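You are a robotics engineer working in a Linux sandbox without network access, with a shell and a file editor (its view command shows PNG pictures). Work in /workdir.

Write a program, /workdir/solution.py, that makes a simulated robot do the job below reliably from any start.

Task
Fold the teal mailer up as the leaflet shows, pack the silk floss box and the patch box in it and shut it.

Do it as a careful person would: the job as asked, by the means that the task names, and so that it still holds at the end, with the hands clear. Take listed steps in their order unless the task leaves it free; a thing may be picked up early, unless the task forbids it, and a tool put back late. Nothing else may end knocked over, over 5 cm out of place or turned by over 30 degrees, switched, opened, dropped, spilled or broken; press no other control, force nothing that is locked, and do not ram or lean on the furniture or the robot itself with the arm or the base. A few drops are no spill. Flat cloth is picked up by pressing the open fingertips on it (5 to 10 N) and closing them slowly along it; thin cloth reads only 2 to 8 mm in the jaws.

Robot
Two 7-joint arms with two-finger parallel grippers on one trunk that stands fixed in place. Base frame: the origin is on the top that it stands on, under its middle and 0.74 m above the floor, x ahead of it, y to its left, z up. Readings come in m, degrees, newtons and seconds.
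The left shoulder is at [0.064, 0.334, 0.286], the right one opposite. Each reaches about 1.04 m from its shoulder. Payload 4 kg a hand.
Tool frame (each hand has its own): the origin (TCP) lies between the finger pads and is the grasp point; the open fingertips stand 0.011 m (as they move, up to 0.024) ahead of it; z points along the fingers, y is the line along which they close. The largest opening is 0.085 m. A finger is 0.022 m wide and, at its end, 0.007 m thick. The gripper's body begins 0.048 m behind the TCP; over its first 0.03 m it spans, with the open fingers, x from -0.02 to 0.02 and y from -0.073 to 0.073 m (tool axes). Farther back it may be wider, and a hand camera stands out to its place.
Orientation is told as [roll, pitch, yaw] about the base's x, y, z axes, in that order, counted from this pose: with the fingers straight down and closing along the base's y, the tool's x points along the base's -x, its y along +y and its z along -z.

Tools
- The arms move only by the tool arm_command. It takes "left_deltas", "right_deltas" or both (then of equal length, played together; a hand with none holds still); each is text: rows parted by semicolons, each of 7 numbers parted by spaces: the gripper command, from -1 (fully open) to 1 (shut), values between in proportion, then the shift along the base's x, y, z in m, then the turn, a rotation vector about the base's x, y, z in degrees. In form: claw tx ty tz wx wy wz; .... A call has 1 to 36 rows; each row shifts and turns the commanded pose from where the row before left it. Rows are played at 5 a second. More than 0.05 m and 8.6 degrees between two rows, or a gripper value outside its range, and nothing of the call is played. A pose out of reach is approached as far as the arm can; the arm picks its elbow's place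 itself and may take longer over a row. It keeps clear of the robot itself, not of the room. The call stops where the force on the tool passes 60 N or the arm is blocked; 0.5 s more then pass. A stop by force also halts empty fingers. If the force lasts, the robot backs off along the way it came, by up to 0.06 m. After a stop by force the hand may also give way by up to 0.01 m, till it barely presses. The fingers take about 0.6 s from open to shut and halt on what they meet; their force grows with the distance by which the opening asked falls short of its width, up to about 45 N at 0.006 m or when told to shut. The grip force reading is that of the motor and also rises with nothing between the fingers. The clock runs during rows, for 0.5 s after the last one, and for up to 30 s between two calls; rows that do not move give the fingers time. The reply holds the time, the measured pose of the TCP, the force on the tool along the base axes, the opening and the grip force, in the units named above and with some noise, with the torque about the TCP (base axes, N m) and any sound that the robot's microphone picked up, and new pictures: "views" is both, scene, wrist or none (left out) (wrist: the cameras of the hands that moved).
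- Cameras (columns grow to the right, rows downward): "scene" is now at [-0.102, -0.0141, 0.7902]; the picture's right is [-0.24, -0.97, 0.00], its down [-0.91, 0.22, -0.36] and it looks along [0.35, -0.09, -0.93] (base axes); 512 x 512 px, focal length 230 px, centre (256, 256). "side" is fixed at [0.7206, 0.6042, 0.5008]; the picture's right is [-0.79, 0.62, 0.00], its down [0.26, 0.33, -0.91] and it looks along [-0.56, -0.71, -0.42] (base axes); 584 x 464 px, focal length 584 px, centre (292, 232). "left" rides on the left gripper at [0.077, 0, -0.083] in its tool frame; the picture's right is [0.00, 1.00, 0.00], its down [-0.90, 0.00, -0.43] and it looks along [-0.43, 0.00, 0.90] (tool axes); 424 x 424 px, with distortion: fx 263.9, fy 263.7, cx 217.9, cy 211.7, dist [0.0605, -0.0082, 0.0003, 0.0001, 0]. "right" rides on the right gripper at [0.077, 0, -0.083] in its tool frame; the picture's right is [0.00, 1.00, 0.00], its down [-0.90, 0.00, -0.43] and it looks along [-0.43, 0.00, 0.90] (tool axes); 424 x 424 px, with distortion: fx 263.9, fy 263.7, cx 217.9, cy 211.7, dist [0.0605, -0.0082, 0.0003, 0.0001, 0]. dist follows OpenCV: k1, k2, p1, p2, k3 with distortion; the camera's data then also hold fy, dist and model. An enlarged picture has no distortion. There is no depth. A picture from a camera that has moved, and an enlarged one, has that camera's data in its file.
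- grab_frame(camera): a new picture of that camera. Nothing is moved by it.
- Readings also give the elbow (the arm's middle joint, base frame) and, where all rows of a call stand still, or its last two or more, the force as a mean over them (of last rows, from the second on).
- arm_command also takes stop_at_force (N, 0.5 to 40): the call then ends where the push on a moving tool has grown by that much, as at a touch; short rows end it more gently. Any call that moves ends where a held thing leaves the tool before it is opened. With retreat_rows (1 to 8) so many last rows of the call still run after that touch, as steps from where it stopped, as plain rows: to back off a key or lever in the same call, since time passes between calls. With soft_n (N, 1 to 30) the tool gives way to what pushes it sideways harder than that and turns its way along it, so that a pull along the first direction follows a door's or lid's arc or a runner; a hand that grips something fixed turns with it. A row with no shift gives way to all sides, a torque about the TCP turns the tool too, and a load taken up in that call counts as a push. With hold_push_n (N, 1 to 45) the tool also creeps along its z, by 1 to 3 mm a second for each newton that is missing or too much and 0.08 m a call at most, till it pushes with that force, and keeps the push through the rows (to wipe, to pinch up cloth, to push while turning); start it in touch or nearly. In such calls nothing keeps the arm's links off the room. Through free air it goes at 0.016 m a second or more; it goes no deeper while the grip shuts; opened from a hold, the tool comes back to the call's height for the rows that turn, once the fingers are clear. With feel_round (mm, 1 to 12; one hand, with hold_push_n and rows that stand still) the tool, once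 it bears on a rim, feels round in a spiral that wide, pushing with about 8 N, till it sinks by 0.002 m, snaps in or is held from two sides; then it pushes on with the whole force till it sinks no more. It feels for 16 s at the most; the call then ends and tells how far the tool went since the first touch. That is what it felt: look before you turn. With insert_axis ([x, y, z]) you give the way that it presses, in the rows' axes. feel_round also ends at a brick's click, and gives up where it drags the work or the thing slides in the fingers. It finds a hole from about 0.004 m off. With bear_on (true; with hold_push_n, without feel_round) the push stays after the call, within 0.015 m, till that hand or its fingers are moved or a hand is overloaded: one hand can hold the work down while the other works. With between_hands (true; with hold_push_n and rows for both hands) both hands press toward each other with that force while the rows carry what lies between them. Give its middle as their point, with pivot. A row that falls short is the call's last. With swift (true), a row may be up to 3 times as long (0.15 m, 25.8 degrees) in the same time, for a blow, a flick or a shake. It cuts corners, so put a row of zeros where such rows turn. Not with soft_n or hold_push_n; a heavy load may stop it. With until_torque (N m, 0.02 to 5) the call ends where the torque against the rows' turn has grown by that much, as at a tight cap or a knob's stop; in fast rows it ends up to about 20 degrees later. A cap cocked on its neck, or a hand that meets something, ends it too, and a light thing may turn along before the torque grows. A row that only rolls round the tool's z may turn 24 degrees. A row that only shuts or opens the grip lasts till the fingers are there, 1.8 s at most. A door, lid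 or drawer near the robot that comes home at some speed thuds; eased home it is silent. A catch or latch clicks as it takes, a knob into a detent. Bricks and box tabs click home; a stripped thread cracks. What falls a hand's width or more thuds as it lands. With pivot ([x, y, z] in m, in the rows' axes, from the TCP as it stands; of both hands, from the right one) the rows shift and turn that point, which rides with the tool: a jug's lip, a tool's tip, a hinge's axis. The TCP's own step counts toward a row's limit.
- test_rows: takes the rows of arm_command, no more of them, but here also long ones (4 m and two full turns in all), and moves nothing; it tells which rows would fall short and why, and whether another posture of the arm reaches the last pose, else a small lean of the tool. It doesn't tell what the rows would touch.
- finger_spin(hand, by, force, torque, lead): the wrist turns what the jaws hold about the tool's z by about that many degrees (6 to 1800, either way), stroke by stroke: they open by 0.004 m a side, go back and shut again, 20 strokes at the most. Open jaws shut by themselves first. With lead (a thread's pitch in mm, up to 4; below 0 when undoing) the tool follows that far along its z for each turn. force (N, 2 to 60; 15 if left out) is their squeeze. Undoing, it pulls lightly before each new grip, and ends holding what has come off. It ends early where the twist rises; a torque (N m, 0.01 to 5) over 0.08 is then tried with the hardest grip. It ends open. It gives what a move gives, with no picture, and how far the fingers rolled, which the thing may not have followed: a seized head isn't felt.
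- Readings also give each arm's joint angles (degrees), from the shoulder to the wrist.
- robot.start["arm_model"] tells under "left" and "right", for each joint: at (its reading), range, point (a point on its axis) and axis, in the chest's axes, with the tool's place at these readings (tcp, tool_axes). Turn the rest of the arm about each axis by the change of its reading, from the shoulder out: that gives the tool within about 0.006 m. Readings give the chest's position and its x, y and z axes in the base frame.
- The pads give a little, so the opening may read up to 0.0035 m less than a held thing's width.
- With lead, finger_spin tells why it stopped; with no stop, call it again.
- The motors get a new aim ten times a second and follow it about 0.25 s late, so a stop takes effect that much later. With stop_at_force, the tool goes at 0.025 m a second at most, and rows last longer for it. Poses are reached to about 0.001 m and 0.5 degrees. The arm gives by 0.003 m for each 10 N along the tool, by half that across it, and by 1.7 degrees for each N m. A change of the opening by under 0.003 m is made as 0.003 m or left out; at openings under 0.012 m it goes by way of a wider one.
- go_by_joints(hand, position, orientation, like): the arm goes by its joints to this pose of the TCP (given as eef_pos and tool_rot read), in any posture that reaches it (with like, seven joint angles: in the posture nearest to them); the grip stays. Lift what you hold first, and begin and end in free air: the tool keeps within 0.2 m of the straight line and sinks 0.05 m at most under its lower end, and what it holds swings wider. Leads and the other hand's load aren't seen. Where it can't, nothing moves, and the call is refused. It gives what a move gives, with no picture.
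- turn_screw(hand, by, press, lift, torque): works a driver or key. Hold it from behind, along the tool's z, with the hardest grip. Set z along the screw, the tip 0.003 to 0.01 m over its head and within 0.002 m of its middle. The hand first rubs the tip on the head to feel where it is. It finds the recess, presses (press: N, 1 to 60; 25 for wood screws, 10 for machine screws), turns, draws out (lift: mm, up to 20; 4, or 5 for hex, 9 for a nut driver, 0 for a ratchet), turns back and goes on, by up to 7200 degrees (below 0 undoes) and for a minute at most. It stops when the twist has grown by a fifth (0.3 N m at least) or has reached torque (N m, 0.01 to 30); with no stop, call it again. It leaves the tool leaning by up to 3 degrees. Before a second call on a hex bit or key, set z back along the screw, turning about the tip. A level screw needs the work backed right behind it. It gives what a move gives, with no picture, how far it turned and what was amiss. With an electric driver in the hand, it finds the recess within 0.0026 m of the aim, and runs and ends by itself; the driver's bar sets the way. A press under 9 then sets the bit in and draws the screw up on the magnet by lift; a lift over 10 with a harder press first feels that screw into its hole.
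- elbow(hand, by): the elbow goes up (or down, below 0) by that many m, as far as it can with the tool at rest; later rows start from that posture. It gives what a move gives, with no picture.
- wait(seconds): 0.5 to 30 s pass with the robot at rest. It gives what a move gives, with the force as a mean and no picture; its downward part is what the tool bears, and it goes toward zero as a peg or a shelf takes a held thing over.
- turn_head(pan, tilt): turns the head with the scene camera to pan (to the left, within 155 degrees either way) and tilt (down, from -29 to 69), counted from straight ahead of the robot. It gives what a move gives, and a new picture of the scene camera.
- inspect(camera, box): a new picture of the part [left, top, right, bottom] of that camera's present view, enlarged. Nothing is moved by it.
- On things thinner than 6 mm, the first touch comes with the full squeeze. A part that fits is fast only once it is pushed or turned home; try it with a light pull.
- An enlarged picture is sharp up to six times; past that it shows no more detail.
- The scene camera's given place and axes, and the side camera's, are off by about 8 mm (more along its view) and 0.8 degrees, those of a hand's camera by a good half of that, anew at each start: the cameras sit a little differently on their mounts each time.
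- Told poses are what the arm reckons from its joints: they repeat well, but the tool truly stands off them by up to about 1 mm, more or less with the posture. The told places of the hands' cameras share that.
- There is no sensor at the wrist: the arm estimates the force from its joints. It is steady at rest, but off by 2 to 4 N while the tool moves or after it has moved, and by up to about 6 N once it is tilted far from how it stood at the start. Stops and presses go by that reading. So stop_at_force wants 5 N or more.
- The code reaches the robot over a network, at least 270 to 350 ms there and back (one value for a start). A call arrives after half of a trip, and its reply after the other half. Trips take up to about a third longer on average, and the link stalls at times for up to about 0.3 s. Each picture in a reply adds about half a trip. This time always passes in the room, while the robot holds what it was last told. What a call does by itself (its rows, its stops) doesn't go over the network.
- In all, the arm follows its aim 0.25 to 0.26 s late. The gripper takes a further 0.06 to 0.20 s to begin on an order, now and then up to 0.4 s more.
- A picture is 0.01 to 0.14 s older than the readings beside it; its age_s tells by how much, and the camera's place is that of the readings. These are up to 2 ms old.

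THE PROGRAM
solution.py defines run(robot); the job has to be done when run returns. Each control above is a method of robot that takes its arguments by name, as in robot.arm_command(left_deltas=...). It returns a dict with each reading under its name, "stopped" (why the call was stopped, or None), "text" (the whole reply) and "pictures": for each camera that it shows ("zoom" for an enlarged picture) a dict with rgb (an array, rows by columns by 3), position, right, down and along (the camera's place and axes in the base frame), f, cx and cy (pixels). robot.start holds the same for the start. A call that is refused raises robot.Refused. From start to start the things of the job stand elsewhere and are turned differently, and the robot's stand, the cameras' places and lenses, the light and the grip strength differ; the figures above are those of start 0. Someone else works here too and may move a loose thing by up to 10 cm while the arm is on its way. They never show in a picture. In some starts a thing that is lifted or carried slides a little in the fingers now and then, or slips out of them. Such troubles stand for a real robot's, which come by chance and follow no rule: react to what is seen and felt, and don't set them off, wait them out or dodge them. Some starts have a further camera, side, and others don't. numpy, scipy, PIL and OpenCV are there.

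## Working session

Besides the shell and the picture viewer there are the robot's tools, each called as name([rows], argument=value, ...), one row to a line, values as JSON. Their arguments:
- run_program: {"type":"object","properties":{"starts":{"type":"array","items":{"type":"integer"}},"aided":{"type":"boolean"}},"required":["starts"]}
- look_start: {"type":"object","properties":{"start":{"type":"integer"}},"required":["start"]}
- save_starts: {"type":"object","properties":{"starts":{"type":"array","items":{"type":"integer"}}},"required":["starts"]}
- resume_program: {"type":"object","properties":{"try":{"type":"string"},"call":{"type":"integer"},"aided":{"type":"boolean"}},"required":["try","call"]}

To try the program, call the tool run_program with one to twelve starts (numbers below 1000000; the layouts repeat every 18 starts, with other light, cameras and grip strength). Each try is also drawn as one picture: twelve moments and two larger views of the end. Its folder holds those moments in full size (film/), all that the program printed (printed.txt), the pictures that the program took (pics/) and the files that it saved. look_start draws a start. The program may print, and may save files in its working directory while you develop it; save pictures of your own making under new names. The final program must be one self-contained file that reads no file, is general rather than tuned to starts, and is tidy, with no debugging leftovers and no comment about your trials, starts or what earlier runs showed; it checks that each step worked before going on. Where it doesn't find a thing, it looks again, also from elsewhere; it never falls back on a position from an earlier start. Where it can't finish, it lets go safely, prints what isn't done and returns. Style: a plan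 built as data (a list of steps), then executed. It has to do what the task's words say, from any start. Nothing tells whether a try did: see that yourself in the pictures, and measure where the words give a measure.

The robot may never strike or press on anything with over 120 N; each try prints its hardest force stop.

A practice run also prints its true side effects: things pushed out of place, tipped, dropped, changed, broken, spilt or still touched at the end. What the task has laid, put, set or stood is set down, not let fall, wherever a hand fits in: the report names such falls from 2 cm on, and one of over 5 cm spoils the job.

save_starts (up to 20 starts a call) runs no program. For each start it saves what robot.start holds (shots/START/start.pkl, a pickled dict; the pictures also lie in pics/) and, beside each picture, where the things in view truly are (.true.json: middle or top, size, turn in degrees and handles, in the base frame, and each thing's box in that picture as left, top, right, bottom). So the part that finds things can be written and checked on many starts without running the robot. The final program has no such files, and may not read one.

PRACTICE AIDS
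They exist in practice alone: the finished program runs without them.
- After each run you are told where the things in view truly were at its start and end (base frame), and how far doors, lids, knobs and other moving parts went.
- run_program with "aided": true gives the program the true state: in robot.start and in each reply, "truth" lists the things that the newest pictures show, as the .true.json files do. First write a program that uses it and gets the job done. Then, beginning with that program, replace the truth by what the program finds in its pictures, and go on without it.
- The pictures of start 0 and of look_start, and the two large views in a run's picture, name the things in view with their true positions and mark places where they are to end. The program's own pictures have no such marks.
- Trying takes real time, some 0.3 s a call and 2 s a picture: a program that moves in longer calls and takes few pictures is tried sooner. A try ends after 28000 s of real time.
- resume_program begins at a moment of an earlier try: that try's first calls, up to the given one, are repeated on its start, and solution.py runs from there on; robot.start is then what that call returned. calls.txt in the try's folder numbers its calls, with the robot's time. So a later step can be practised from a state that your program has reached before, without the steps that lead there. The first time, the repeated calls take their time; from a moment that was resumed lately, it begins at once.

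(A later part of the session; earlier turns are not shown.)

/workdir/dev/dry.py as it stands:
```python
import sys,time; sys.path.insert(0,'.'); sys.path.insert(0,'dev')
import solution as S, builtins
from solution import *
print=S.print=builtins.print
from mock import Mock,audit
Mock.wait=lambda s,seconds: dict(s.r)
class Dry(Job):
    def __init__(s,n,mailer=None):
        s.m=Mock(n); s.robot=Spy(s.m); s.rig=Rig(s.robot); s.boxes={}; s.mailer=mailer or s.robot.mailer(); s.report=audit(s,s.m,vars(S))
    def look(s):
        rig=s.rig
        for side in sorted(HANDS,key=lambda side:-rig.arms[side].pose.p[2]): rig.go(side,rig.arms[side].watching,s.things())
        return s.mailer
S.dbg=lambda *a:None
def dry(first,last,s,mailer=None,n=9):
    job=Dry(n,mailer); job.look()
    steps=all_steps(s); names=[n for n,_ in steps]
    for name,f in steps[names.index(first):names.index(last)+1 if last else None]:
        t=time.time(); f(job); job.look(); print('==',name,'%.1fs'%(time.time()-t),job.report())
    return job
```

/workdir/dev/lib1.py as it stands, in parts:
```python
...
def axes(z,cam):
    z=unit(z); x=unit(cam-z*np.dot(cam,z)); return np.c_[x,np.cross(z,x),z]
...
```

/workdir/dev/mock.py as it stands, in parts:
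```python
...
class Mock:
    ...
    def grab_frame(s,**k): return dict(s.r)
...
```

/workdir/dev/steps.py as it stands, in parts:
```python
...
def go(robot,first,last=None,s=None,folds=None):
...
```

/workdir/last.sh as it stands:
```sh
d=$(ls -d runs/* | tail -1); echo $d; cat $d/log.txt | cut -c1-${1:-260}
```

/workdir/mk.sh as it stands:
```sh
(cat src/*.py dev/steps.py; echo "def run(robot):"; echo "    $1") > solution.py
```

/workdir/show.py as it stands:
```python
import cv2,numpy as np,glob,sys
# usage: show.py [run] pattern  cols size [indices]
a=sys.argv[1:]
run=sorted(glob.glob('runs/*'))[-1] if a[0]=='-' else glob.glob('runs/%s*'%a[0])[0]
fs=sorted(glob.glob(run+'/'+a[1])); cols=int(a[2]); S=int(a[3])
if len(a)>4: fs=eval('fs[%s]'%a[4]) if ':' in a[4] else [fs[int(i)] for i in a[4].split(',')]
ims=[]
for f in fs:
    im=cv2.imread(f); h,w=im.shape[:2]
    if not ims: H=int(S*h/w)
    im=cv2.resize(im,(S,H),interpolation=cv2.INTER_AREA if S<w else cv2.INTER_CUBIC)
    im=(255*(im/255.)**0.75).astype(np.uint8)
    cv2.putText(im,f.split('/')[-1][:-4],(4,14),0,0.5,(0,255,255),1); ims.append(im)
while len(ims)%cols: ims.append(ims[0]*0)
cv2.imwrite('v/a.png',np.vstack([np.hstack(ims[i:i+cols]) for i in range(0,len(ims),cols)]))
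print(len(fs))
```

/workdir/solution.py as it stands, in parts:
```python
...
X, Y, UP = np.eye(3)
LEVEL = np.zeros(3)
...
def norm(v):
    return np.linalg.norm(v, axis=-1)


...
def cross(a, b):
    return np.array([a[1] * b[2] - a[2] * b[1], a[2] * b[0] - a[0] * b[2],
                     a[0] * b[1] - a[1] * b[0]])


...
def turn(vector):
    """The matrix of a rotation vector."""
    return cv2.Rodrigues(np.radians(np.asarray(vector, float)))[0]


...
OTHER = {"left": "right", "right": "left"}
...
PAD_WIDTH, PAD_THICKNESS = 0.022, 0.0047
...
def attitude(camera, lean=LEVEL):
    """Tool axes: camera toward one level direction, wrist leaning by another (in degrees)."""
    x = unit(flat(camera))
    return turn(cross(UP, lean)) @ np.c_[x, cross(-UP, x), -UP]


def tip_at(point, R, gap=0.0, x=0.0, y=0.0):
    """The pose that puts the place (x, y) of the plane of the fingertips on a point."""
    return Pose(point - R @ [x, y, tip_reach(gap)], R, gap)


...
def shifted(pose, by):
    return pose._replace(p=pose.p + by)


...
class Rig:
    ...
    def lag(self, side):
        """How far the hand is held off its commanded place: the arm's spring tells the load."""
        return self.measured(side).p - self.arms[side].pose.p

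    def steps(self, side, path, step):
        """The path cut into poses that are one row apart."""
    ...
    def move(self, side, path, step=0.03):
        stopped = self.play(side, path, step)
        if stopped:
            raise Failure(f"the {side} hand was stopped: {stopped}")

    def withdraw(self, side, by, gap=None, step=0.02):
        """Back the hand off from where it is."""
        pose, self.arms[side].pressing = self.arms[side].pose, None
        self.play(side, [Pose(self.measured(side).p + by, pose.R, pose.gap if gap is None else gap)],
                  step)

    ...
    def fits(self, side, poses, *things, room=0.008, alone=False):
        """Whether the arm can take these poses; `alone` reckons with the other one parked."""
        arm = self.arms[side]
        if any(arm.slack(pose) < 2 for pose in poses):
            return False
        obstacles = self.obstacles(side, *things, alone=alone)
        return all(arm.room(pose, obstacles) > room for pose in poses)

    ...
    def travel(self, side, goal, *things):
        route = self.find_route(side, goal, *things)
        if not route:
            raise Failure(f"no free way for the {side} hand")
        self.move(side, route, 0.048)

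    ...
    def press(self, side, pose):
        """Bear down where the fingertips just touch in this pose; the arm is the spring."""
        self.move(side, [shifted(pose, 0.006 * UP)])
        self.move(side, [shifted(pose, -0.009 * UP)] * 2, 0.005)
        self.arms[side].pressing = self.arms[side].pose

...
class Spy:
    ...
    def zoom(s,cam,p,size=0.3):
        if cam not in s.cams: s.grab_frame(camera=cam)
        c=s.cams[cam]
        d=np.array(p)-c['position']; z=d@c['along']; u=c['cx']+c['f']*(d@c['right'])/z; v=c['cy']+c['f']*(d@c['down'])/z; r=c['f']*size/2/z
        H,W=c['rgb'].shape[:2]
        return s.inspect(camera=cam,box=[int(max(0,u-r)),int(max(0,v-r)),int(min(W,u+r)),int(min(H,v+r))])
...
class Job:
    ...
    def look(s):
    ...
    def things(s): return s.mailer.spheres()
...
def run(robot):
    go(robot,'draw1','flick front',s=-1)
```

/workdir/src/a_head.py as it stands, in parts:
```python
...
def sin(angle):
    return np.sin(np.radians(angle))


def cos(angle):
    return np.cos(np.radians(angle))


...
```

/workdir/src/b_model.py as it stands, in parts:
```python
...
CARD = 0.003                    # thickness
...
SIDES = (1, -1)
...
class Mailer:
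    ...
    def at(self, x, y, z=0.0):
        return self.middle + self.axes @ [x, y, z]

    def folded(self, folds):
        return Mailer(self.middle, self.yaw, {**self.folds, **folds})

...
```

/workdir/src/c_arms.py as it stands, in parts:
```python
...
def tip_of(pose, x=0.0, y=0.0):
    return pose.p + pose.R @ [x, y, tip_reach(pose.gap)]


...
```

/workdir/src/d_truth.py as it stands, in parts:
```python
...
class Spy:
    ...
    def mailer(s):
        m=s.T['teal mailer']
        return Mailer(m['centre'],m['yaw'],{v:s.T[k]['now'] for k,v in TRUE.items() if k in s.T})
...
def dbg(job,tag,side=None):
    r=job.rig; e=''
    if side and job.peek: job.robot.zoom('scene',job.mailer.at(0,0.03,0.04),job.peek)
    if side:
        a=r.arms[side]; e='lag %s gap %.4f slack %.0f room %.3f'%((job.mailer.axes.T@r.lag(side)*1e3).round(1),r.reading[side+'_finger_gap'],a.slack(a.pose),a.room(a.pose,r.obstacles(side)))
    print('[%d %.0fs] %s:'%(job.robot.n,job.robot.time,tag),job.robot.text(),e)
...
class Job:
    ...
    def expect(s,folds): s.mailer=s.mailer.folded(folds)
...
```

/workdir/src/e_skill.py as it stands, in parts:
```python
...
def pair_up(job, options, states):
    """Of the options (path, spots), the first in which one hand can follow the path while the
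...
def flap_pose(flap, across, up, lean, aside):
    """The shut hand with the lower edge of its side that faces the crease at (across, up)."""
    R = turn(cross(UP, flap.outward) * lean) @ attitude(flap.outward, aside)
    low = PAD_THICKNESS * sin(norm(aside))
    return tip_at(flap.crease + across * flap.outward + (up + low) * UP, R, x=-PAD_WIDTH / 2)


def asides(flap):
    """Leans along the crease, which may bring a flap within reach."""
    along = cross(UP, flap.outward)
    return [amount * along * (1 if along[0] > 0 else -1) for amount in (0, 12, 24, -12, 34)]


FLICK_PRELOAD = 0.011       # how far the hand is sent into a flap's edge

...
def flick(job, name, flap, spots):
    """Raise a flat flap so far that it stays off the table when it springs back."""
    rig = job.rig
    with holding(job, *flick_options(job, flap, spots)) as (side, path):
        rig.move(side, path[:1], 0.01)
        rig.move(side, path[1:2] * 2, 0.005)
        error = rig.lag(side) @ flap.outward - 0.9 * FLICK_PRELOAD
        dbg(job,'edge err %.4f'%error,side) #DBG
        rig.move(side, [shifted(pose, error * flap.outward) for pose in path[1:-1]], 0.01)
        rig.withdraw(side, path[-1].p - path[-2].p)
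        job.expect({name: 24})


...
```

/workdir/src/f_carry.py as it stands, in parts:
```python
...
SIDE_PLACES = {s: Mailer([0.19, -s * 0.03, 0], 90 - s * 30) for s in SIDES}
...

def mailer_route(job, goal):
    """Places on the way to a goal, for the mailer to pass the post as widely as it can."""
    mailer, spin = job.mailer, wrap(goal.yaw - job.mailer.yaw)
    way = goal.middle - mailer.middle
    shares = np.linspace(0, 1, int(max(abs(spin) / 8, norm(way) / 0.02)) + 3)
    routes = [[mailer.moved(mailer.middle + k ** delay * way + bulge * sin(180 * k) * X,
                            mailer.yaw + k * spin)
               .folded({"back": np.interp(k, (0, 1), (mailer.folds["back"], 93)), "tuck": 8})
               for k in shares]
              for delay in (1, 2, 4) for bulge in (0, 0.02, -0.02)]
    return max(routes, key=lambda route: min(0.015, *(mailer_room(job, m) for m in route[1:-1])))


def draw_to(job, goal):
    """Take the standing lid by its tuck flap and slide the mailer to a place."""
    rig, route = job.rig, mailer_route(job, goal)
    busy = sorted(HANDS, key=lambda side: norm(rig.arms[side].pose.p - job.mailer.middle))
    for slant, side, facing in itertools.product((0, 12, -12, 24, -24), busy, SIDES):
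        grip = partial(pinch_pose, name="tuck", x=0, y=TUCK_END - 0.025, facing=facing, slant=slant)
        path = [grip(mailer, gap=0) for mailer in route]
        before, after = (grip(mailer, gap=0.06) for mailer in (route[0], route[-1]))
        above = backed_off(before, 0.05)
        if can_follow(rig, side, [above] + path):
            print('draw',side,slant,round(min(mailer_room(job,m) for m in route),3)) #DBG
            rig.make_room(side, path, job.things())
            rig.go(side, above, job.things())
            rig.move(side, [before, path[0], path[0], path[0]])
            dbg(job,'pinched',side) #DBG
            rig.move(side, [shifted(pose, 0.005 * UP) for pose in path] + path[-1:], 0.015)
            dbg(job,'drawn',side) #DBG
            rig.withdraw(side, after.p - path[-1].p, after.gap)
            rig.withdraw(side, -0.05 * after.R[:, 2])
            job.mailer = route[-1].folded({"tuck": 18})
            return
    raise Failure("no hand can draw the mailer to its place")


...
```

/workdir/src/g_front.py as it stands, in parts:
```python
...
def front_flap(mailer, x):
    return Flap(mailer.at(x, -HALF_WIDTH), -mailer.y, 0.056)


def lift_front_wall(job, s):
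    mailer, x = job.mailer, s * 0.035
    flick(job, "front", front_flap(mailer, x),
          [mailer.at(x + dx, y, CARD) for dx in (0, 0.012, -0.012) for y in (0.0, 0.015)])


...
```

View /workdir/v/a.png

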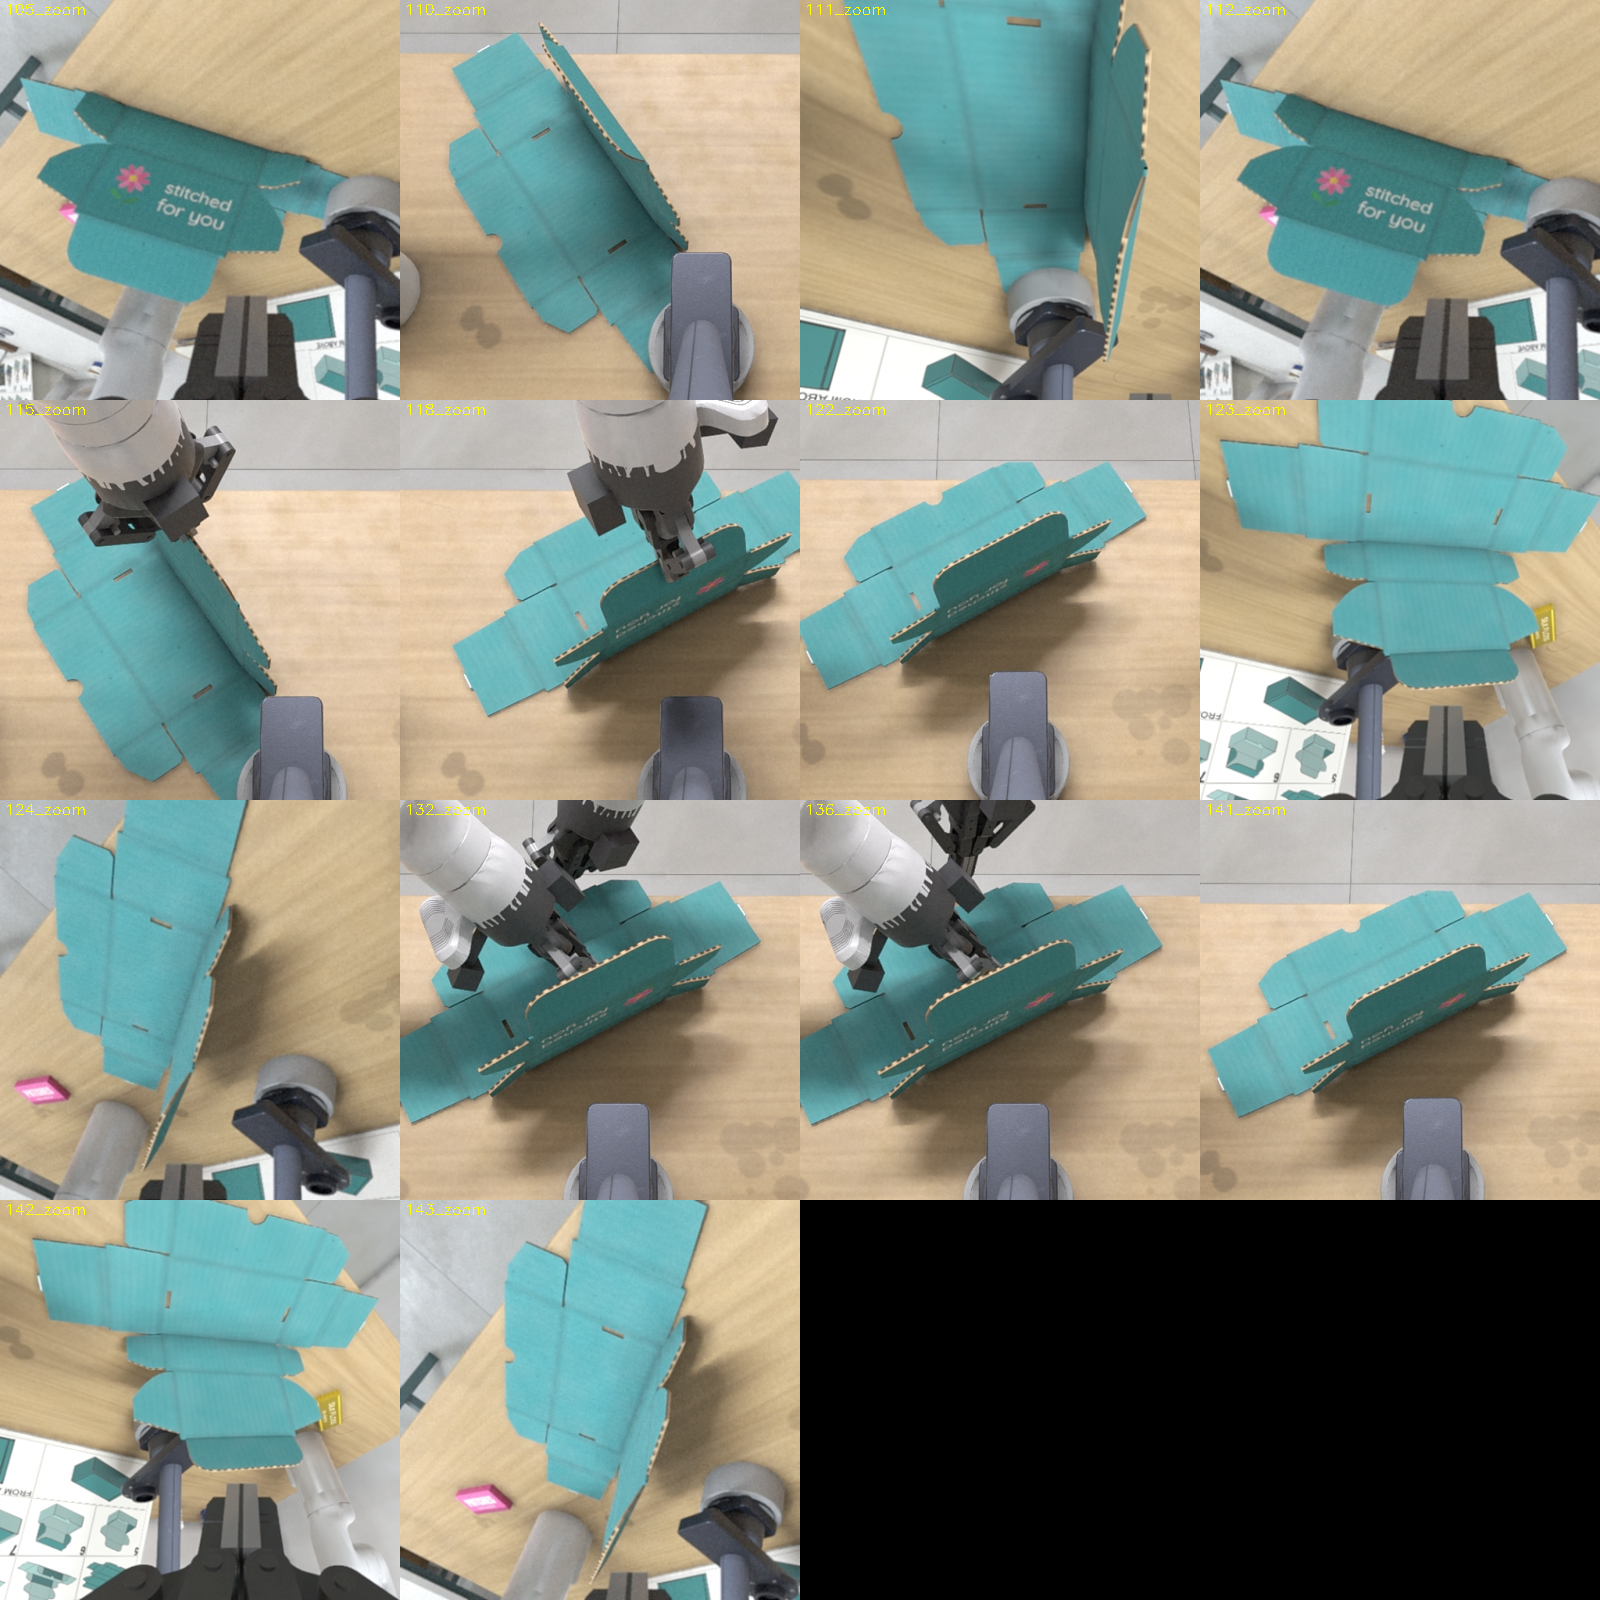

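```bash
cd /workdir; python3 - <<'E'
s=open('src/f_carry.py').read()
s=s.replace("""               .folded({"back": np.interp(k, (0, 1), (mailer.folds["back"], 93)), "tuck": 8})
               for k in shares]
""","""               .folded({"back": np.interp(k, (0, 1), (mailer.folds["back"], 93)),
                        "tuck": mailer.folds["tuck"] - (1 - k) * straighter}) for k in shares]
""").replace("def mailer_route(job, goal):","def mailer_route(job, goal, straighter):")
s=s.replace("""    rig, route = job.rig, mailer_route(job, goal)
""","""    rig, routes = job.rig, [mailer_route(job, goal, straighter) for straighter in (0, 15)]
""").replace("for slant, side, facing in itertools.product((0, 12, -12, 24, -24), busy, SIDES):","for slant, route, side, facing in itertools.product((0, 12, -12, 24, -24), routes, busy, SIDES):")
s=s.replace('route[-1].folded({"tuck": 18})','route[-1]')
open('src/f_carry.py','w').write(s)
E
sh mk.sh "go(robot,'draw1','flick front',s=-1)"
```

```text
(no output)
```

resume_program(try="057_start9", call=80, aided=true)

```text
start 9: the program ran to its end; ended at 250 s after 34 calls; force stops 0; side effects: none; picture: runs/062_start9/film.png
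truly, at the start (base frame, m): teal mailer middle [0.107, 0.148, 0.002], turned -175.0 degrees; silk floss box middle [0.166, -0.272, 0.008], turned -117.0 degrees; teal mailer inside top [0.107, 0.144, 0.003], turned -175.0 degrees; patch box middle [0.184, 0.39, 0.008], turned -107.0 degrees; teal mailer left inner wall middle [0.281, 0.162, 0.002], turned to -0.0 degrees (shut 90.0, open 0.0); teal mailer left wall top middle [0.25, 0.159, 0.002], turned to -0.0 degrees (shut 90.0, open 0.0); teal mailer left back ear middle [0.213, 0.082, 0.002], turned to 0.0 degrees (shut 90.0, open 0.0); teal mailer left outer wall middle [0.219, 0.157, 0.002], turned to -0.0 degrees (shut 90.0, open 0.0); teal mailer left lid wing middle [0.211, 0.006, 0.002], turned to 0.0 degrees (shut 90.0, open 0.0); teal mailer left front ear middle [0.201, 0.23, 0.002], turned to -0.0 degrees (shut 90.0, open 0.0); teal mailer back wall middle [0.113, 0.072, 0.002], turned to -0.0 degrees (shut 90.0, open 0.0)
truly, at the end (base frame, m): teal mailer middle [0.189, 0.03, 0.002], turned 118.0 degrees; silk floss box middle [0.166, -0.272, 0.008], turned -117.0 degrees; teal mailer inside top [0.185, 0.028, 0.003], turned 118.0 degrees; patch box middle [0.184, 0.39, 0.008], turned -107.0 degrees; teal mailer left lid wing middle [0.184, -0.077, 0.104], turned to 0.4 degrees (shut 90.0, open 0.0); teal mailer tuck flap middle [0.146, 0.007, 0.173], turned to 25.4 degrees (shut 90.0, open 0.0); teal mailer right lid wing middle [0.097, 0.086, 0.104], turned to 0.3 degrees (shut 90.0, open 0.0); teal mailer lid middle [0.14, 0.004, 0.104], turned to 1.1 degrees (shut 90.0, open 0.0); teal mailer right front ear middle [0.206, 0.153, 0.011], turned to 0.5 degrees (shut 90.0, open 0.0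); teal mailer left back ear middle [0.189, -0.083, 0.028], turned to -11.0 degrees (shut 90.0, open 0.0); teal mailer left inner wall middle [0.271, -0.124, 0.002], turned to 0.0 degrees (shut 90.0, open 0.0); teal mailer left wall top middle [0.257, -0.096, 0.002], turned to 0.9 degrees (shut 90.0, open 0.0); teal mailer front wall middle [0.254, 0.065, 0.011], turned to 19.4 degrees (shut 90.0, open 0.0); teal mailer left outer wall middle [0.242, -0.068, 0.002], turned to 0.1 degrees (shut 90.0, open 0.0); teal mailer right outer wall middle [0.136, 0.129, 0.002], turned to 0.7 degrees (shut 90.0, open 0.0); teal mailer right wall top middle [0.121, 0.157, 0.002], turned to -0.1 degrees (shut 90.0, open 0.0)
truly, parts that move: teal mailer left inner wall turns from 90 (shut) to 0 (open) degrees: -0 at the start, -0 to -0 on the way, 0 at the end; teal mailer left wall top turns from 90 (shut) to 0 (open) degrees: -0 at the start, -0 to 1.3 on the way, 0.9 at the end; teal mailer left back ear turns from 90 (shut) to 0 (open) degrees: 0 at the start, -11 to 0 on the way, -11 at the end; teal mailer left outer wall turns from 90 (shut) to 0 (open) degrees: -0 at the start, -0 to 0.1 on the way, 0.1 at the end; teal mailer left lid wing turns from 90 (shut) to 0 (open) degrees: 0 at the start, 0 to 0.5 on the way, 0.4 at the end; teal mailer left front ear turns from 90 (shut) to 0 (open) degrees: -0 at the start, -0 to 0.7 on the way, 0.7 at the end; teal mailer back wall turns from 90 (shut) to 0 (open) degrees: -0 at the start, -0 to 91 on the way, 85.2 at the end; teal mailer tuck flap turns from 90 (shut) to 0 (open) degrees: 25.4 at the start, 13.1 to 27.8 on the way, 25.4 at the end
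```

```bash
cd /workdir; sh last.sh 260
```

```text
runs/062_start9
== draw1 7
draw left 0 0.017
[10 192s] pinched: back=86 tuck=13 be+=-11 be-=-11 | [0.167, 0.134, 0.002] -145  lag [0.2 0.7 0.9] gap 0.0027 slack 13 room 0.145
[12 197s] drawn: back=91 tuck=28 be+=-11 be-=-11 | [0.193, 0.032, 0.002] 120  lag [ 0.4 -0.3  1.3] gap 0.0027 slack 26 room 0.115
[18 204s] done: back=88? tuck=25 be+=-11 be-=-11 | [0.193, 0.032, 0.002] 120  
== flick front 18
hold left [-0.0332  0.0182  0.0083] [-0.31 -0.48 -0.82] [-0.5  0.8 -0.3] work [-0.035  -0.1265  0.0326] [-0.28  0.48 -0.83]
[25 232s] edge err -0.0033: back=86 tuck=25? be+=-11 be-=-11 | [0.19, 0.031, 0.002] 119  lag [-2.8 -6.6  2. ] gap 0.0000 slack 25 room 0.011
[28 237s] worked: front=19 back=85 tuck=25? be+=-11 be-=-11 | [0.188, 0.03, 0.002] 118  lag [-0.7 -0.2  1.1] gap 0.0000 slack 41 room 0.006
[34 248s] done: front=19 back=85? tuck=25 be+=-11? be-=-11 | [0.189, 0.03, 0.002] 118  
```

```bash
cd /workdir; cat > dev/w.py <<'E'
from dry import *
job=Dry(9,SIDE_PLACES[-1].folded(dict(back=88,tuck=25))); m=job.mailer; s=-1
def fp(flap, aside, leans, angle=60):
    path = [flap_pose(flap, flap.length + 0.012, up, 0, aside) for up in (0.03, -0.0005)]
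    for t in np.linspace(0, angle, int(angle / 5) + 1):
        path.append(flap_pose(flap, (flap.length - FLICK_PRELOAD) * cos(t),(flap.length - 0.55 * FLICK_PRELOAD) * sin(t) - 0.001 * cos(t), np.interp(t,(0,15,60),leans), aside))
    return path
for x in (-0.035,-0.065,0.035,0.065):
  flap=front_flap(m,x)
  for leans in ((0,15,15),(0,0,0),(0,0,15)):
    for ai in (0,1):
      for dx in (0,0.02,0.04):
        r=pair_up(job,[(fp(flap,asides(flap)[ai],leans),[m.at(x+k*dx,y,CARD) for k in (1,-1) for y in (0,0.015)])],[m])
        if r:
            print(x,leans,ai,dx,r[0],(m.axes.T@(tip_of(r[2])-m.middle)).round(3),(m.axes.T@r[2].R[:,2]).round(2)); break
E
python3 dev/w.py; grep -n "def flap_pose" -A8 src/e_skill.py | head -12
```

```text
-0.035 (0, 15, 15) 0 0.04 left [-0.066  0.003  0.01 ] [ 0.49  0.3  -0.82]
-0.035 (0, 15, 15) 1 0.04 left [-0.071  0.003  0.006] [ 0.57  0.02 -0.82]
-0.035 (0, 0, 0) 0 0.04 left [-0.072  0.01   0.007] [ 0.55  0.17 -0.82]
-0.035 (0, 0, 0) 1 0.04 left [-0.071  0.003  0.006] [ 0.57  0.02 -0.82]
-0.035 (0, 0, 15) 0 0.04 left [-0.066  0.003  0.01 ] [ 0.49  0.3  -0.82]
-0.035 (0, 0, 15) 1 0.04 left [-0.071  0.003  0.006] [ 0.57  0.02 -0.82]
-0.065 (0, 15, 15) 0 0 left [-0.062  0.025  0.007] [ 0.55  0.17 -0.82]
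-0.065 (0, 15, 15) 1 0 left [-0.062  0.025  0.007] [ 0.55  0.17 -0.82]
-0.065 (0, 0, 0) 0 0 left [-0.062  0.025  0.007] [ 0.55  0.17 -0.82]
-0.065 (0, 0, 0) 1 0 left [-0.062  0.025  0.007] [ 0.55  0.17 -0.82]
-0.065 (0, 0, 15) 0 0 left [-0.062  0.025  0.007] [ 0.55  0.17 -0.82]
-0.065 (0, 0, 15) 1 0 left [-0.062  0.025  0.007] [ 0.55  0.17 -0.82]
0.065 (0, 15, 15) 1 0.04 left [0.104 0.025 0.005] [-0.04  0.17 -0.98]
0.065 (0, 0, 15) 1 0.04 left [0.104 0.025 0.005] [-0.04  0.17 -0.98]
69:def flap_pose(flap, across, up, lean, aside):
70-    """The shut hand with the lower edge of its side that faces the crease at (across, up)."""
71-    R = turn(cross(UP, flap.outward) * lean) @ attitude(flap.outward, aside)
72-    low = PAD_THICKNESS * sin(norm(aside))
73-    return tip_at(flap.crease + across * flap.outward + (up + low) * UP, R, x=-PAD_WIDTH / 2)
74-
75-
76-def asides(flap):
77-    """Leans along the crease, which may bring a flap within reach."""
```

```bash
cd /workdir; cat > dev/x1.py <<'E'
def scoop_pose(flap, across, up, lean, aside, facing, gap=0.015):
    R = turn(cross(UP, flap.outward) * lean) @ attitude(facing*cross(UP, flap.outward), aside)
    finger = np.sign(R[:, 1] @ flap.outward)
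    low = PAD_THICKNESS * sin(lean) + PAD_WIDTH / 2 * sin(norm(aside))
    return tip_at(flap.crease + across * flap.outward + (up + low) * UP, R, gap, y=finger * gap / 2)
def exp(robot):
    job=Job(robot); m=job.look(); rig=job.rig; job.peek=0.35
    flap=front_flap(m,-0.05)
    def mk(kind,lean,aside,h,pre,facing=1,angle=12):
        f=(lambda a,u: scoop_pose(flap,a,u,lean,aside,facing)) if kind=='scoop' else (lambda a,u: flap_pose(flap,a,u,0,aside))
        return [f(flap.length+0.012,0.03),f(flap.length+0.012,h)]+[f((flap.length-pre)*cos(t),(flap.length-0.55*pre)*sin(t)+h) for t in np.linspace(0,angle,4)]
    spots=[m.at(x,y,CARD) for x in (-0.05,-0.06) for y in (0,0.015,0.025)]
    for facing in (1,-1):
        r=pair_up(job,[(mk('scoop',15,LEVEL,0,0.008,facing),spots)],[m])
        print(facing,r and (r[0],m.axes.T@(tip_of(r[2])-m.middle),m.axes.T@r[2].R[:,2]))
        if r: break
    side,_,hold=r
    rig.go(OTHER[side], shifted(hold, 0.03 * UP), job.things()); rig.press(OTHER[side], hold)
    print('holder',rig.reading[OTHER[side]+'_contact_force'],rig.lag(OTHER[side]))
    for v in [('scoop',15,LEVEL,-0.0005,0.008),('scoop',15,LEVEL,0.0005,0.008),('scoop',15,LEVEL,-0.0015,0.008),('scoop',25,LEVEL,-0.0005,0.008),('scoop',25,LEVEL,-0.0015,0.008),('scoop',25,LEVEL,-0.0015,0.005),('scoop',8,LEVEL,-0.0005,0.008),('scoop',15,LEVEL,-0.0005,0.005),('scoop',15,LEVEL,-0.0005,0.012)]:
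        flap=front_flap(job.robot.mailer(),-0.05)
        path=mk(*v,facing)
        if not rig.fits(side,path,room=0.001): print('no fit',v); continue
        rig.travel(side,path[0],job.things()); rig.move(side,path[1:2],0.01); rig.move(side,path[2:3]*2,0.005)
        l=m.axes.T@rig.lag(side)*1e3
        rig.move(side,path[3:],0.01); job.robot.grab_frame(camera='side'); job.robot.zoom('side',flap.crease+0.05*flap.outward,0.12)
        print(v[:2],v[3:],l.round(1),'front',job.robot.T['front wall']['now'],job.robot.n-job.robot.seen['front wall'],m.axes.T@rig.lag(side)*1e3,job.robot.T['teal mailer']['centre'])
        rig.withdraw(side,0.02*flap.outward)
E
cat > mkx.sh <<'E'
(cat src/*.py dev/steps.py dev/$1.py; echo "def run(robot):"; echo "    ${2:-exp(robot)}") > solution.py
E
sh mkx.sh x1; ls shots/9/pics
```

```text
000_left.json
000_left.png
000_left.true.json
000_right.json
000_right.png
000_right.true.json
000_scene.json
000_scene.png
000_scene.true.json
000_side.json
000_side.png
000_side.true.json
```

resume_program(try="062_start9", call=98, aided=true)

```text
start 9: the program ran to its end; ended at 293 s after 67 calls; force stops 0; side effects: gift mailer is still touched; gift mailer flap is still touched; picture: runs/063_start9/film.png
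truly, at the start (base frame, m): teal mailer middle [0.107, 0.148, 0.002], turned -175.0 degrees; silk floss box middle [0.166, -0.272, 0.008], turned -117.0 degrees; teal mailer inside top [0.107, 0.144, 0.003], turned -175.0 degrees; patch box middle [0.184, 0.39, 0.008], turned -107.0 degrees; teal mailer left inner wall middle [0.281, 0.162, 0.002], turned to -0.0 degrees (shut 90.0, open 0.0); teal mailer left wall top middle [0.25, 0.159, 0.002], turned to -0.0 degrees (shut 90.0, open 0.0); teal mailer left back ear middle [0.213, 0.082, 0.002], turned to 0.0 degrees (shut 90.0, open 0.0); teal mailer left outer wall middle [0.219, 0.157, 0.002], turned to -0.0 degrees (shut 90.0, open 0.0); teal mailer left lid wing middle [0.211, 0.006, 0.002], turned to 0.0 degrees (shut 90.0, open 0.0); teal mailer left front ear middle [0.201, 0.23, 0.002], turned to -0.0 degrees (shut 90.0, open 0.0); teal mailer back wall middle [0.113, 0.072, 0.002], turned to -0.0 degrees (shut 90.0, open 0.0)
truly, at the end (base frame, m): teal mailer middle [0.184, 0.041, 0.002], turned 121.0 degrees; silk floss box middle [0.166, -0.272, 0.008], turned -117.0 degrees; teal mailer inside top [0.181, 0.039, 0.003], turned 121.0 degrees; patch box middle [0.184, 0.39, 0.008], turned -107.0 degrees; teal mailer left outer wall middle [0.243, -0.055, 0.002], turned to 0.8 degrees (shut 90.0, open 0.0); teal mailer left back ear middle [0.173, -0.083, 0.005], turned to -0.8 degrees (shut 90.0, open 0.0); teal mailer left front ear middle [0.3, -0.006, 0.002], turned to 0.6 degrees (shut 90.0, open 0.0); teal mailer front wall middle [0.249, 0.08, 0.002], turned to -0.0 degrees (shut 90.0, open 0.0); teal mailer back wall middle [0.12, 0.002, 0.006], turned to 8.7 degrees (shut 90.0,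 open 0.0); teal mailer left lid wing middle [0.148, -0.089, 0.056], turned to 7.3 degrees (shut 90.0, open 0.0); teal mailer left wall top middle [0.259, -0.082, 0.002], turned to 1.1 degrees (shut 90.0, open 0.0); teal mailer lid middle [0.098, -0.012, 0.056], turned to 84.2 degrees (shut 90.0, open 0.0); teal mailer left inner wall middle [0.275, -0.108, 0.003], turned to -0.0 degrees (shut 90.0, open 0.0); teal mailer tuck flap middle [0.115, -0.001, 0.119], turned to 42.0 degrees (shut 90.0, open 0.0); teal mailer right front ear middle [0.196, 0.166, 0.002], turned to 0.4 degrees (shut 90.0, open 0.0); teal mailer right back ear middle [0.069, 0.088, 0.005], turned to -0.8 degrees (shut 90.0, open 0.0)
truly, parts that move: teal mailer left inner wall turns from 90 (shut) to 0 (open) degrees: -0 at the start, -0 to -0 on the way, -0 at the end; teal mailer left wall top turns from 90 (shut) to 0 (open) degrees: -0 at the start, -0 to 1.3 on the way, 1.1 at the end; teal mailer left back ear turns from 90 (shut) to 0 (open) degrees: 0 at the start, -11 to 0 on the way, -0.8 at the end; teal mailer left outer wall turns from 90 (shut) to 0 (open) degrees: -0 at the start, -0 to 2 on the way, 0.8 at the end; teal mailer left lid wing turns from 90 (shut) to 0 (open) degrees: 0 at the start, 0 to 7.3 on the way, 7.3 at the end; teal mailer left front ear turns from 90 (shut) to 0 (open) degrees: -0 at the start, -0 to 0.7 on the way, 0.6 at the end; teal mailer back wall turns from 90 (shut) to 0 (open) degrees: -0 at the start, -0 to 91 on the way, 8.7 at the end; teal mailer tuck flap turns from 90 (shut) to 0 (open) degrees: 25.4 at the start, 13.1 to 50 on the way, 42 at the end
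```

```bash
cd /workdir; sh last.sh 260; python3 show.py - 'pics/*zoom.png' 3 400 -9:
```

```text
runs/063_start9
1 ('left', array([-0.053 ,  0.02  ,  0.0043]), array([-0.1677, -0.0449, -0.9848]))
holder [0.8, -1.2, 21.1] [0.0002 0.0008 0.0072]
('scoop', 15) (-0.0005, 0.008) [-0.3 -6.2  0.4] front 9.6 0 [-0.0885 -5.9533 -0.6   ] [0.187, 0.042, 0.002]
('scoop', 15) (0.0005, 0.008) [-1.  -1.6  2.1] front -0.0 0 [-0.5098 -0.283   0.4   ] [0.187, 0.043, 0.002]
('scoop', 15) (-0.0015, 0.008) [-0.3 -6.5  1.7] front 8.7 0 [ 0.2445 -6.3765 -0.6   ] [0.186, 0.042, 0.002]
('scoop', 25) (-0.0005, 0.008) [-1.  -2.4  3.1] front -0.0 0 [-0.0768 -0.533   0.1   ] [0.186, 0.042, 0.002]
('scoop', 25) (-0.0015, 0.008) [-1.2 -4.4  3.5] front -0.0 0 [ 0.0098 -0.583  -0.6   ] [0.186, 0.043, 0.002]
('scoop', 25) (-0.0015, 0.005) [-0.9 -3.4  3.1] front -0.0 0 [ 0.0366 -0.1366 -0.1   ] [0.186, 0.043, 0.002]
no fit ('scoop', 8, array([0., 0., 0.]), -0.0005, 0.008)
('scoop', 15) (-0.0005, 0.005) [ 0.  -4.8  0.6] front 9.2 0 [ 0.2285 -4.4043 -1.2   ] [0.186, 0.042, 0.002]
('scoop', 15) (-0.0005, 0.012) [-0.7 -9.3  0.8] front 10.2 0 [-0.7957 -8.7782  0.5   ] [0.185, 0.041, 0.002]
9
```

```bash
cd /workdir; cat > dev/x1.py <<'E'
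def exp(robot):
    job=Job(robot); job.expect(dict(back=88,tuck=25)); m=job.look(); rig=job.rig; job.peek=0.35
    def mk(aside,h,pre,angle=12):
        f=lambda a,u: flap_pose(flap,a,u,0,asides(flap)[aside])
        return [f(flap.length+0.012,0.03),f(flap.length+0.012,h)]+[f((flap.length-pre)*cos(t),(flap.length-0.55*pre)*sin(t)+h) for t in np.linspace(0,angle,4)]
    for x,aside in ((-0.065,0),(-0.035,2),(-0.035,4)):
        m=job.mailer=job.robot.mailer().folded(dict(back=88,tuck=25)); flap=front_flap(m,x)
        spots=[m.at(x+dx,y,CARD) for dx in (0,-0.012) for y in (0,0.015)]
        r=pair_up(job,[(mk(aside,0,0.008,40),spots)],[m])
        print(x,aside,r and (r[0],m.axes.T@(tip_of(r[2])-m.middle),m.axes.T@r[2].R[:,2]))
        if not r: continue
        side,_,hold=r
        rig.go(OTHER[side], shifted(hold, 0.03 * UP), job.things()); rig.press(OTHER[side], hold)
        print('holder',rig.reading[OTHER[side]+'_contact_force'],rig.lag(OTHER[side]))
        for v in itertools.product([aside],(0.0008,-0.0005,-0.002,-0.0035),(0.005,0.009)):
            flap=front_flap(job.robot.mailer(),x)
            path=mk(*v)
            if not rig.fits(side,path,room=-0.003): print('no fit',v); continue
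            rig.travel(side,path[0],job.things()); rig.move(side,path[1:2],0.01); rig.move(side,path[2:3]*2,0.005)
            l=m.axes.T@rig.lag(side)*1e3
            rig.move(side,path[3:],0.01); job.robot.zoom('side',flap.crease+0.05*flap.outward,0.2)
            print(v,l.round(1),'front',job.robot.T['front wall']['now'],job.robot.n-job.robot.seen['front wall'],(m.axes.T@rig.lag(side)*1e3).round(1),job.robot.T['teal mailer']['centre'])
            rig.withdraw(side,0.02*flap.outward)
        rig.travel(side, rig.arms[side].watching, job.things()); rig.withdraw(OTHER[side], 0.04 * UP); job.look()
E
sh mkx.sh x1
```

```text
(no output)
```

resume_program(try="062_start9", call=98, aided=true)

```text
start 9: the program ran to its end; ended at 376 s after 122 calls; force stops 0; side effects: none; picture: runs/064_start9/film.png
truly, at the start (base frame, m): teal mailer middle [0.107, 0.148, 0.002], turned -175.0 degrees; silk floss box middle [0.166, -0.272, 0.008], turned -117.0 degrees; teal mailer inside top [0.107, 0.144, 0.003], turned -175.0 degrees; patch box middle [0.184, 0.39, 0.008], turned -107.0 degrees; teal mailer left inner wall middle [0.281, 0.162, 0.002], turned to -0.0 degrees (shut 90.0, open 0.0); teal mailer left wall top middle [0.25, 0.159, 0.002], turned to -0.0 degrees (shut 90.0, open 0.0); teal mailer left back ear middle [0.213, 0.082, 0.002], turned to 0.0 degrees (shut 90.0, open 0.0); teal mailer left outer wall middle [0.219, 0.157, 0.002], turned to -0.0 degrees (shut 90.0, open 0.0); teal mailer left lid wing middle [0.211, 0.006, 0.002], turned to 0.0 degrees (shut 90.0, open 0.0); teal mailer left front ear middle [0.201, 0.23, 0.002], turned to -0.0 degrees (shut 90.0, open 0.0); teal mailer back wall middle [0.113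, 0.072, 0.002], turned to -0.0 degrees (shut 90.0, open 0.0)
truly, at the end (base frame, m): teal mailer middle [0.186, 0.028, 0.002], turned 119.0 degrees; silk floss box middle [0.166, -0.272, 0.008], turned -117.0 degrees; teal mailer inside top [0.183, 0.026, 0.003], turned 119.0 degrees; patch box middle [0.184, 0.39, 0.008], turned -107.0 degrees; teal mailer left lid wing middle [0.183, -0.08, 0.104], turned to 0.4 degrees (shut 90.0, open 0.0); teal mailer tuck flap middle [0.142, 0.003, 0.173], turned to 25.3 degrees (shut 90.0, open 0.0); teal mailer right lid wing middle [0.092, 0.081, 0.104], turned to 0.3 degrees (shut 90.0, open 0.0); teal mailer lid middle [0.137, 0.0, 0.104], turned to 1.0 degrees (shut 90.0, open 0.0); teal mailer left back ear middle [0.188, -0.086, 0.028], turned to -10.8 degrees (shut 90.0, open 0.0); teal mailer left inner wall middle [0.271, -0.125, 0.002], turned to -0.0 degrees (shut 90.0, open 0.0); teal mailer right front ear middle [0.202, 0.152, 0.002], turned to 0.5 degrees (shut 90.0, open 0.0); teal mailer left wall top middle [0.256, -0.098, 0.002], turned to 1.0 degrees (shut 90.0, open 0.0); teal mailer left outer wall middle [0.241, -0.07, 0.002], turned to 0.0 degrees (shut 90.0, open 0.0); teal mailer front wall middle [0.252, 0.064, 0.002], turned to 0.1 degrees (shut 90.0, open 0.0); teal mailer right outer wall middle [0.131, 0.125, 0.002], turned to 0.3 degrees (shut 90.0, open 0.0); teal mailer right wall top middle [0.116, 0.153, 0.002], turned to -0.0 degrees (shut 90.0, open 0.0)
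truly, parts that move: teal mailer left inner wall turns from 90 (shut) to 0 (open) degrees: -0 at the start, -0 to -0 on the way, -0 at the end; teal mailer left wall top turns from 90 (shut) to 0 (open) degrees: -0 at the start, -0 to 1.3 on the way, 1 at the end; teal mailer left back ear turns from 90 (shut) to 0 (open) degrees: 0 at the start, -11 to 0 on the way, -10.8 at the end; teal mailer left outer wall turns from 90 (shut) to 0 (open) degrees: -0 at the start, -0 to 0.1 on the way, 0 at the end; teal mailer left lid wing turns from 90 (shut) to 0 (open) degrees: 0 at the start, 0 to 0.5 on the way, 0.4 at the end; teal mailer left front ear turns from 90 (shut) to 0 (open) degrees: -0 at the start, -0 to 0.7 on the way, 0.6 at the end; teal mailer back wall turns from 90 (shut) to 0 (open) degrees: -0 at the start, -0 to 87.5 on the way, 84.9 at the end; teal mailer tuck flap turns from 90 (shut) to 0 (open) degrees: 25.4 at the start, 25.3 to 25.4 on the way, 25.3 at the end
```

```bash
cd /workdir; sh last.sh 260
```

```text
runs/064_start9
-0.065 0 ('left', array([-0.0732,  0.0028,  0.006 ]), array([ 0.5731,  0.024 , -0.8192]))
holder [-0.5, -2.5, 19.1] [-0.0002  0.0003  0.0068]
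(0, 0.0008, 0.005) [-0.2 -5.6  0.3] front 11.3 0 [ 0.3 -5.3 -0.1] [0.193, 0.032, 0.002]
(0, 0.0008, 0.009) [ 0.4 -7.3  0.2] front 11.1 0 [ 0.7 -7.   0.2] [0.191, 0.031, 0.002]
(0, -0.0005, 0.005) [-0.2 -5.5  0.8] front 10.3 0 [-0.3 -5.6 -0.3] [0.191, 0.031, 0.002]
(0, -0.0005, 0.009) [ 1.  -8.8  0.7] front 9.9 0 [ 1.  -8.3 -0.4] [0.19, 0.031, 0.002]
(0, -0.002, 0.005) [-0.3 -5.3  2. ] front 8.4 0 [-0.  -5.6 -0.7] [0.189, 0.031, 0.002]
(0, -0.002, 0.009) [ 0.3 -9.2  2. ] front 8.0 0 [ 0.7 -8.6 -0.8] [0.188, 0.03, 0.002]
(0, -0.0035, 0.005) [-0.8 -5.8  3.6] front 7.5 0 [-0.6 -6.3 -0.3] [0.188, 0.03, 0.002]
(0, -0.0035, 0.009) [-0.4 -9.9  3.3] front 7.2 0 [ 0.6 -8.9 -0.3] [0.187, 0.03, 0.002]
-0.035 2 None
-0.035 4 ('right', array([-0.0452,  0.0035,  0.0078]), array([-0.3034,  0.3165, -0.8988]))
holder [2.5, 4.7, 20.4] [0.0004 0.0005 0.0071]
(4, 0.0008, 0.005) [-0.6 -3.8  1. ] front 0.0 0 [-0.6 -0.4  0.5] [0.188, 0.029, 0.002]
(4, 0.0008, 0.009) [-2.2 -6.9  1.4] front 0.2 0 [-0.1 -0.3  0.2] [0.187, 0.028, 0.002]
(4, -0.0005, 0.005) [-0.9 -4.7  1.1] front 10.6 0 [-1.1 -4.6  0.3] [0.187, 0.028, 0.002]
(4, -0.0005, 0.009) [-1.6 -7.3  2. ] front 11.4 0 [-1.8 -6.5  1.1] [0.186, 0.027, 0.002]
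(4, -0.002, 0.005) [-1.  -5.3  1.7] front 9.7 0 [-1.1 -5.4  0.3] [0.186, 0.027, 0.002]
(4, -0.002, 0.009) [-1.7 -7.9  1.8] front 9.7 0 [-1.8 -7.5  0.7] [0.185, 0.026, 0.002]
(4, -0.0035, 0.005) [-1.3 -6.2  3.2] front 8.8 0 [-1.5 -6.1  0.6] [0.185, 0.026, 0.002]
(4, -0.0035, 0.009) [-2.1 -9.8  3.5] front 9.1 0 [-2.5 -8.9  1.5] [0.185, 0.026, 0.002]
```

```bash
cd /workdir; python3 - <<'E'
s=open('src/e_skill.py').read()
s=s.replace("FLICK_PRELOAD = 0.011       # how far the hand is sent into a flap's edge","FLICK_PRELOAD = 0.008       # how far the hand is sent into a flap's edge\nFLICK_DEPTH = 0.0025        # and into the table")
s=s.replace("for up in (0.03, -0.0005)]","for up in (0.03, -FLICK_DEPTH)]").replace("* sin(t) - 0.001 * cos(t),","* sin(t) - FLICK_DEPTH * cos(t),")
s=s.replace("""        rig.move(side, path[:1], 0.01)
        rig.move(side, path[1:2] * 2, 0.005)
        error = rig.lag(side) @ flap.outward - 0.9 * FLICK_PRELOAD
        dbg(job,'edge err %.4f'%error,side) #DBG
        rig.move(side, [shifted(pose, error * flap.outward) for pose in path[1:-1]], 0.01)
""","""        rig.move(side, path[:2] + path[1:-1], 0.008)
        dbg(job,'peak',side) #DBG
""")
open('src/e_skill.py','w').write(s)
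s=open('src/g_front.py').read()
s=s.replace("mailer, x = job.mailer, s * 0.035\n    flick","mailer, x = job.mailer, s * 0.062\n    flick")
open('src/g_front.py','w').write(s)
E
sh mk.sh "go(robot,'flick front',s=-1,folds=dict(back=88,tuck=25))"
```

```text
(no output)
```

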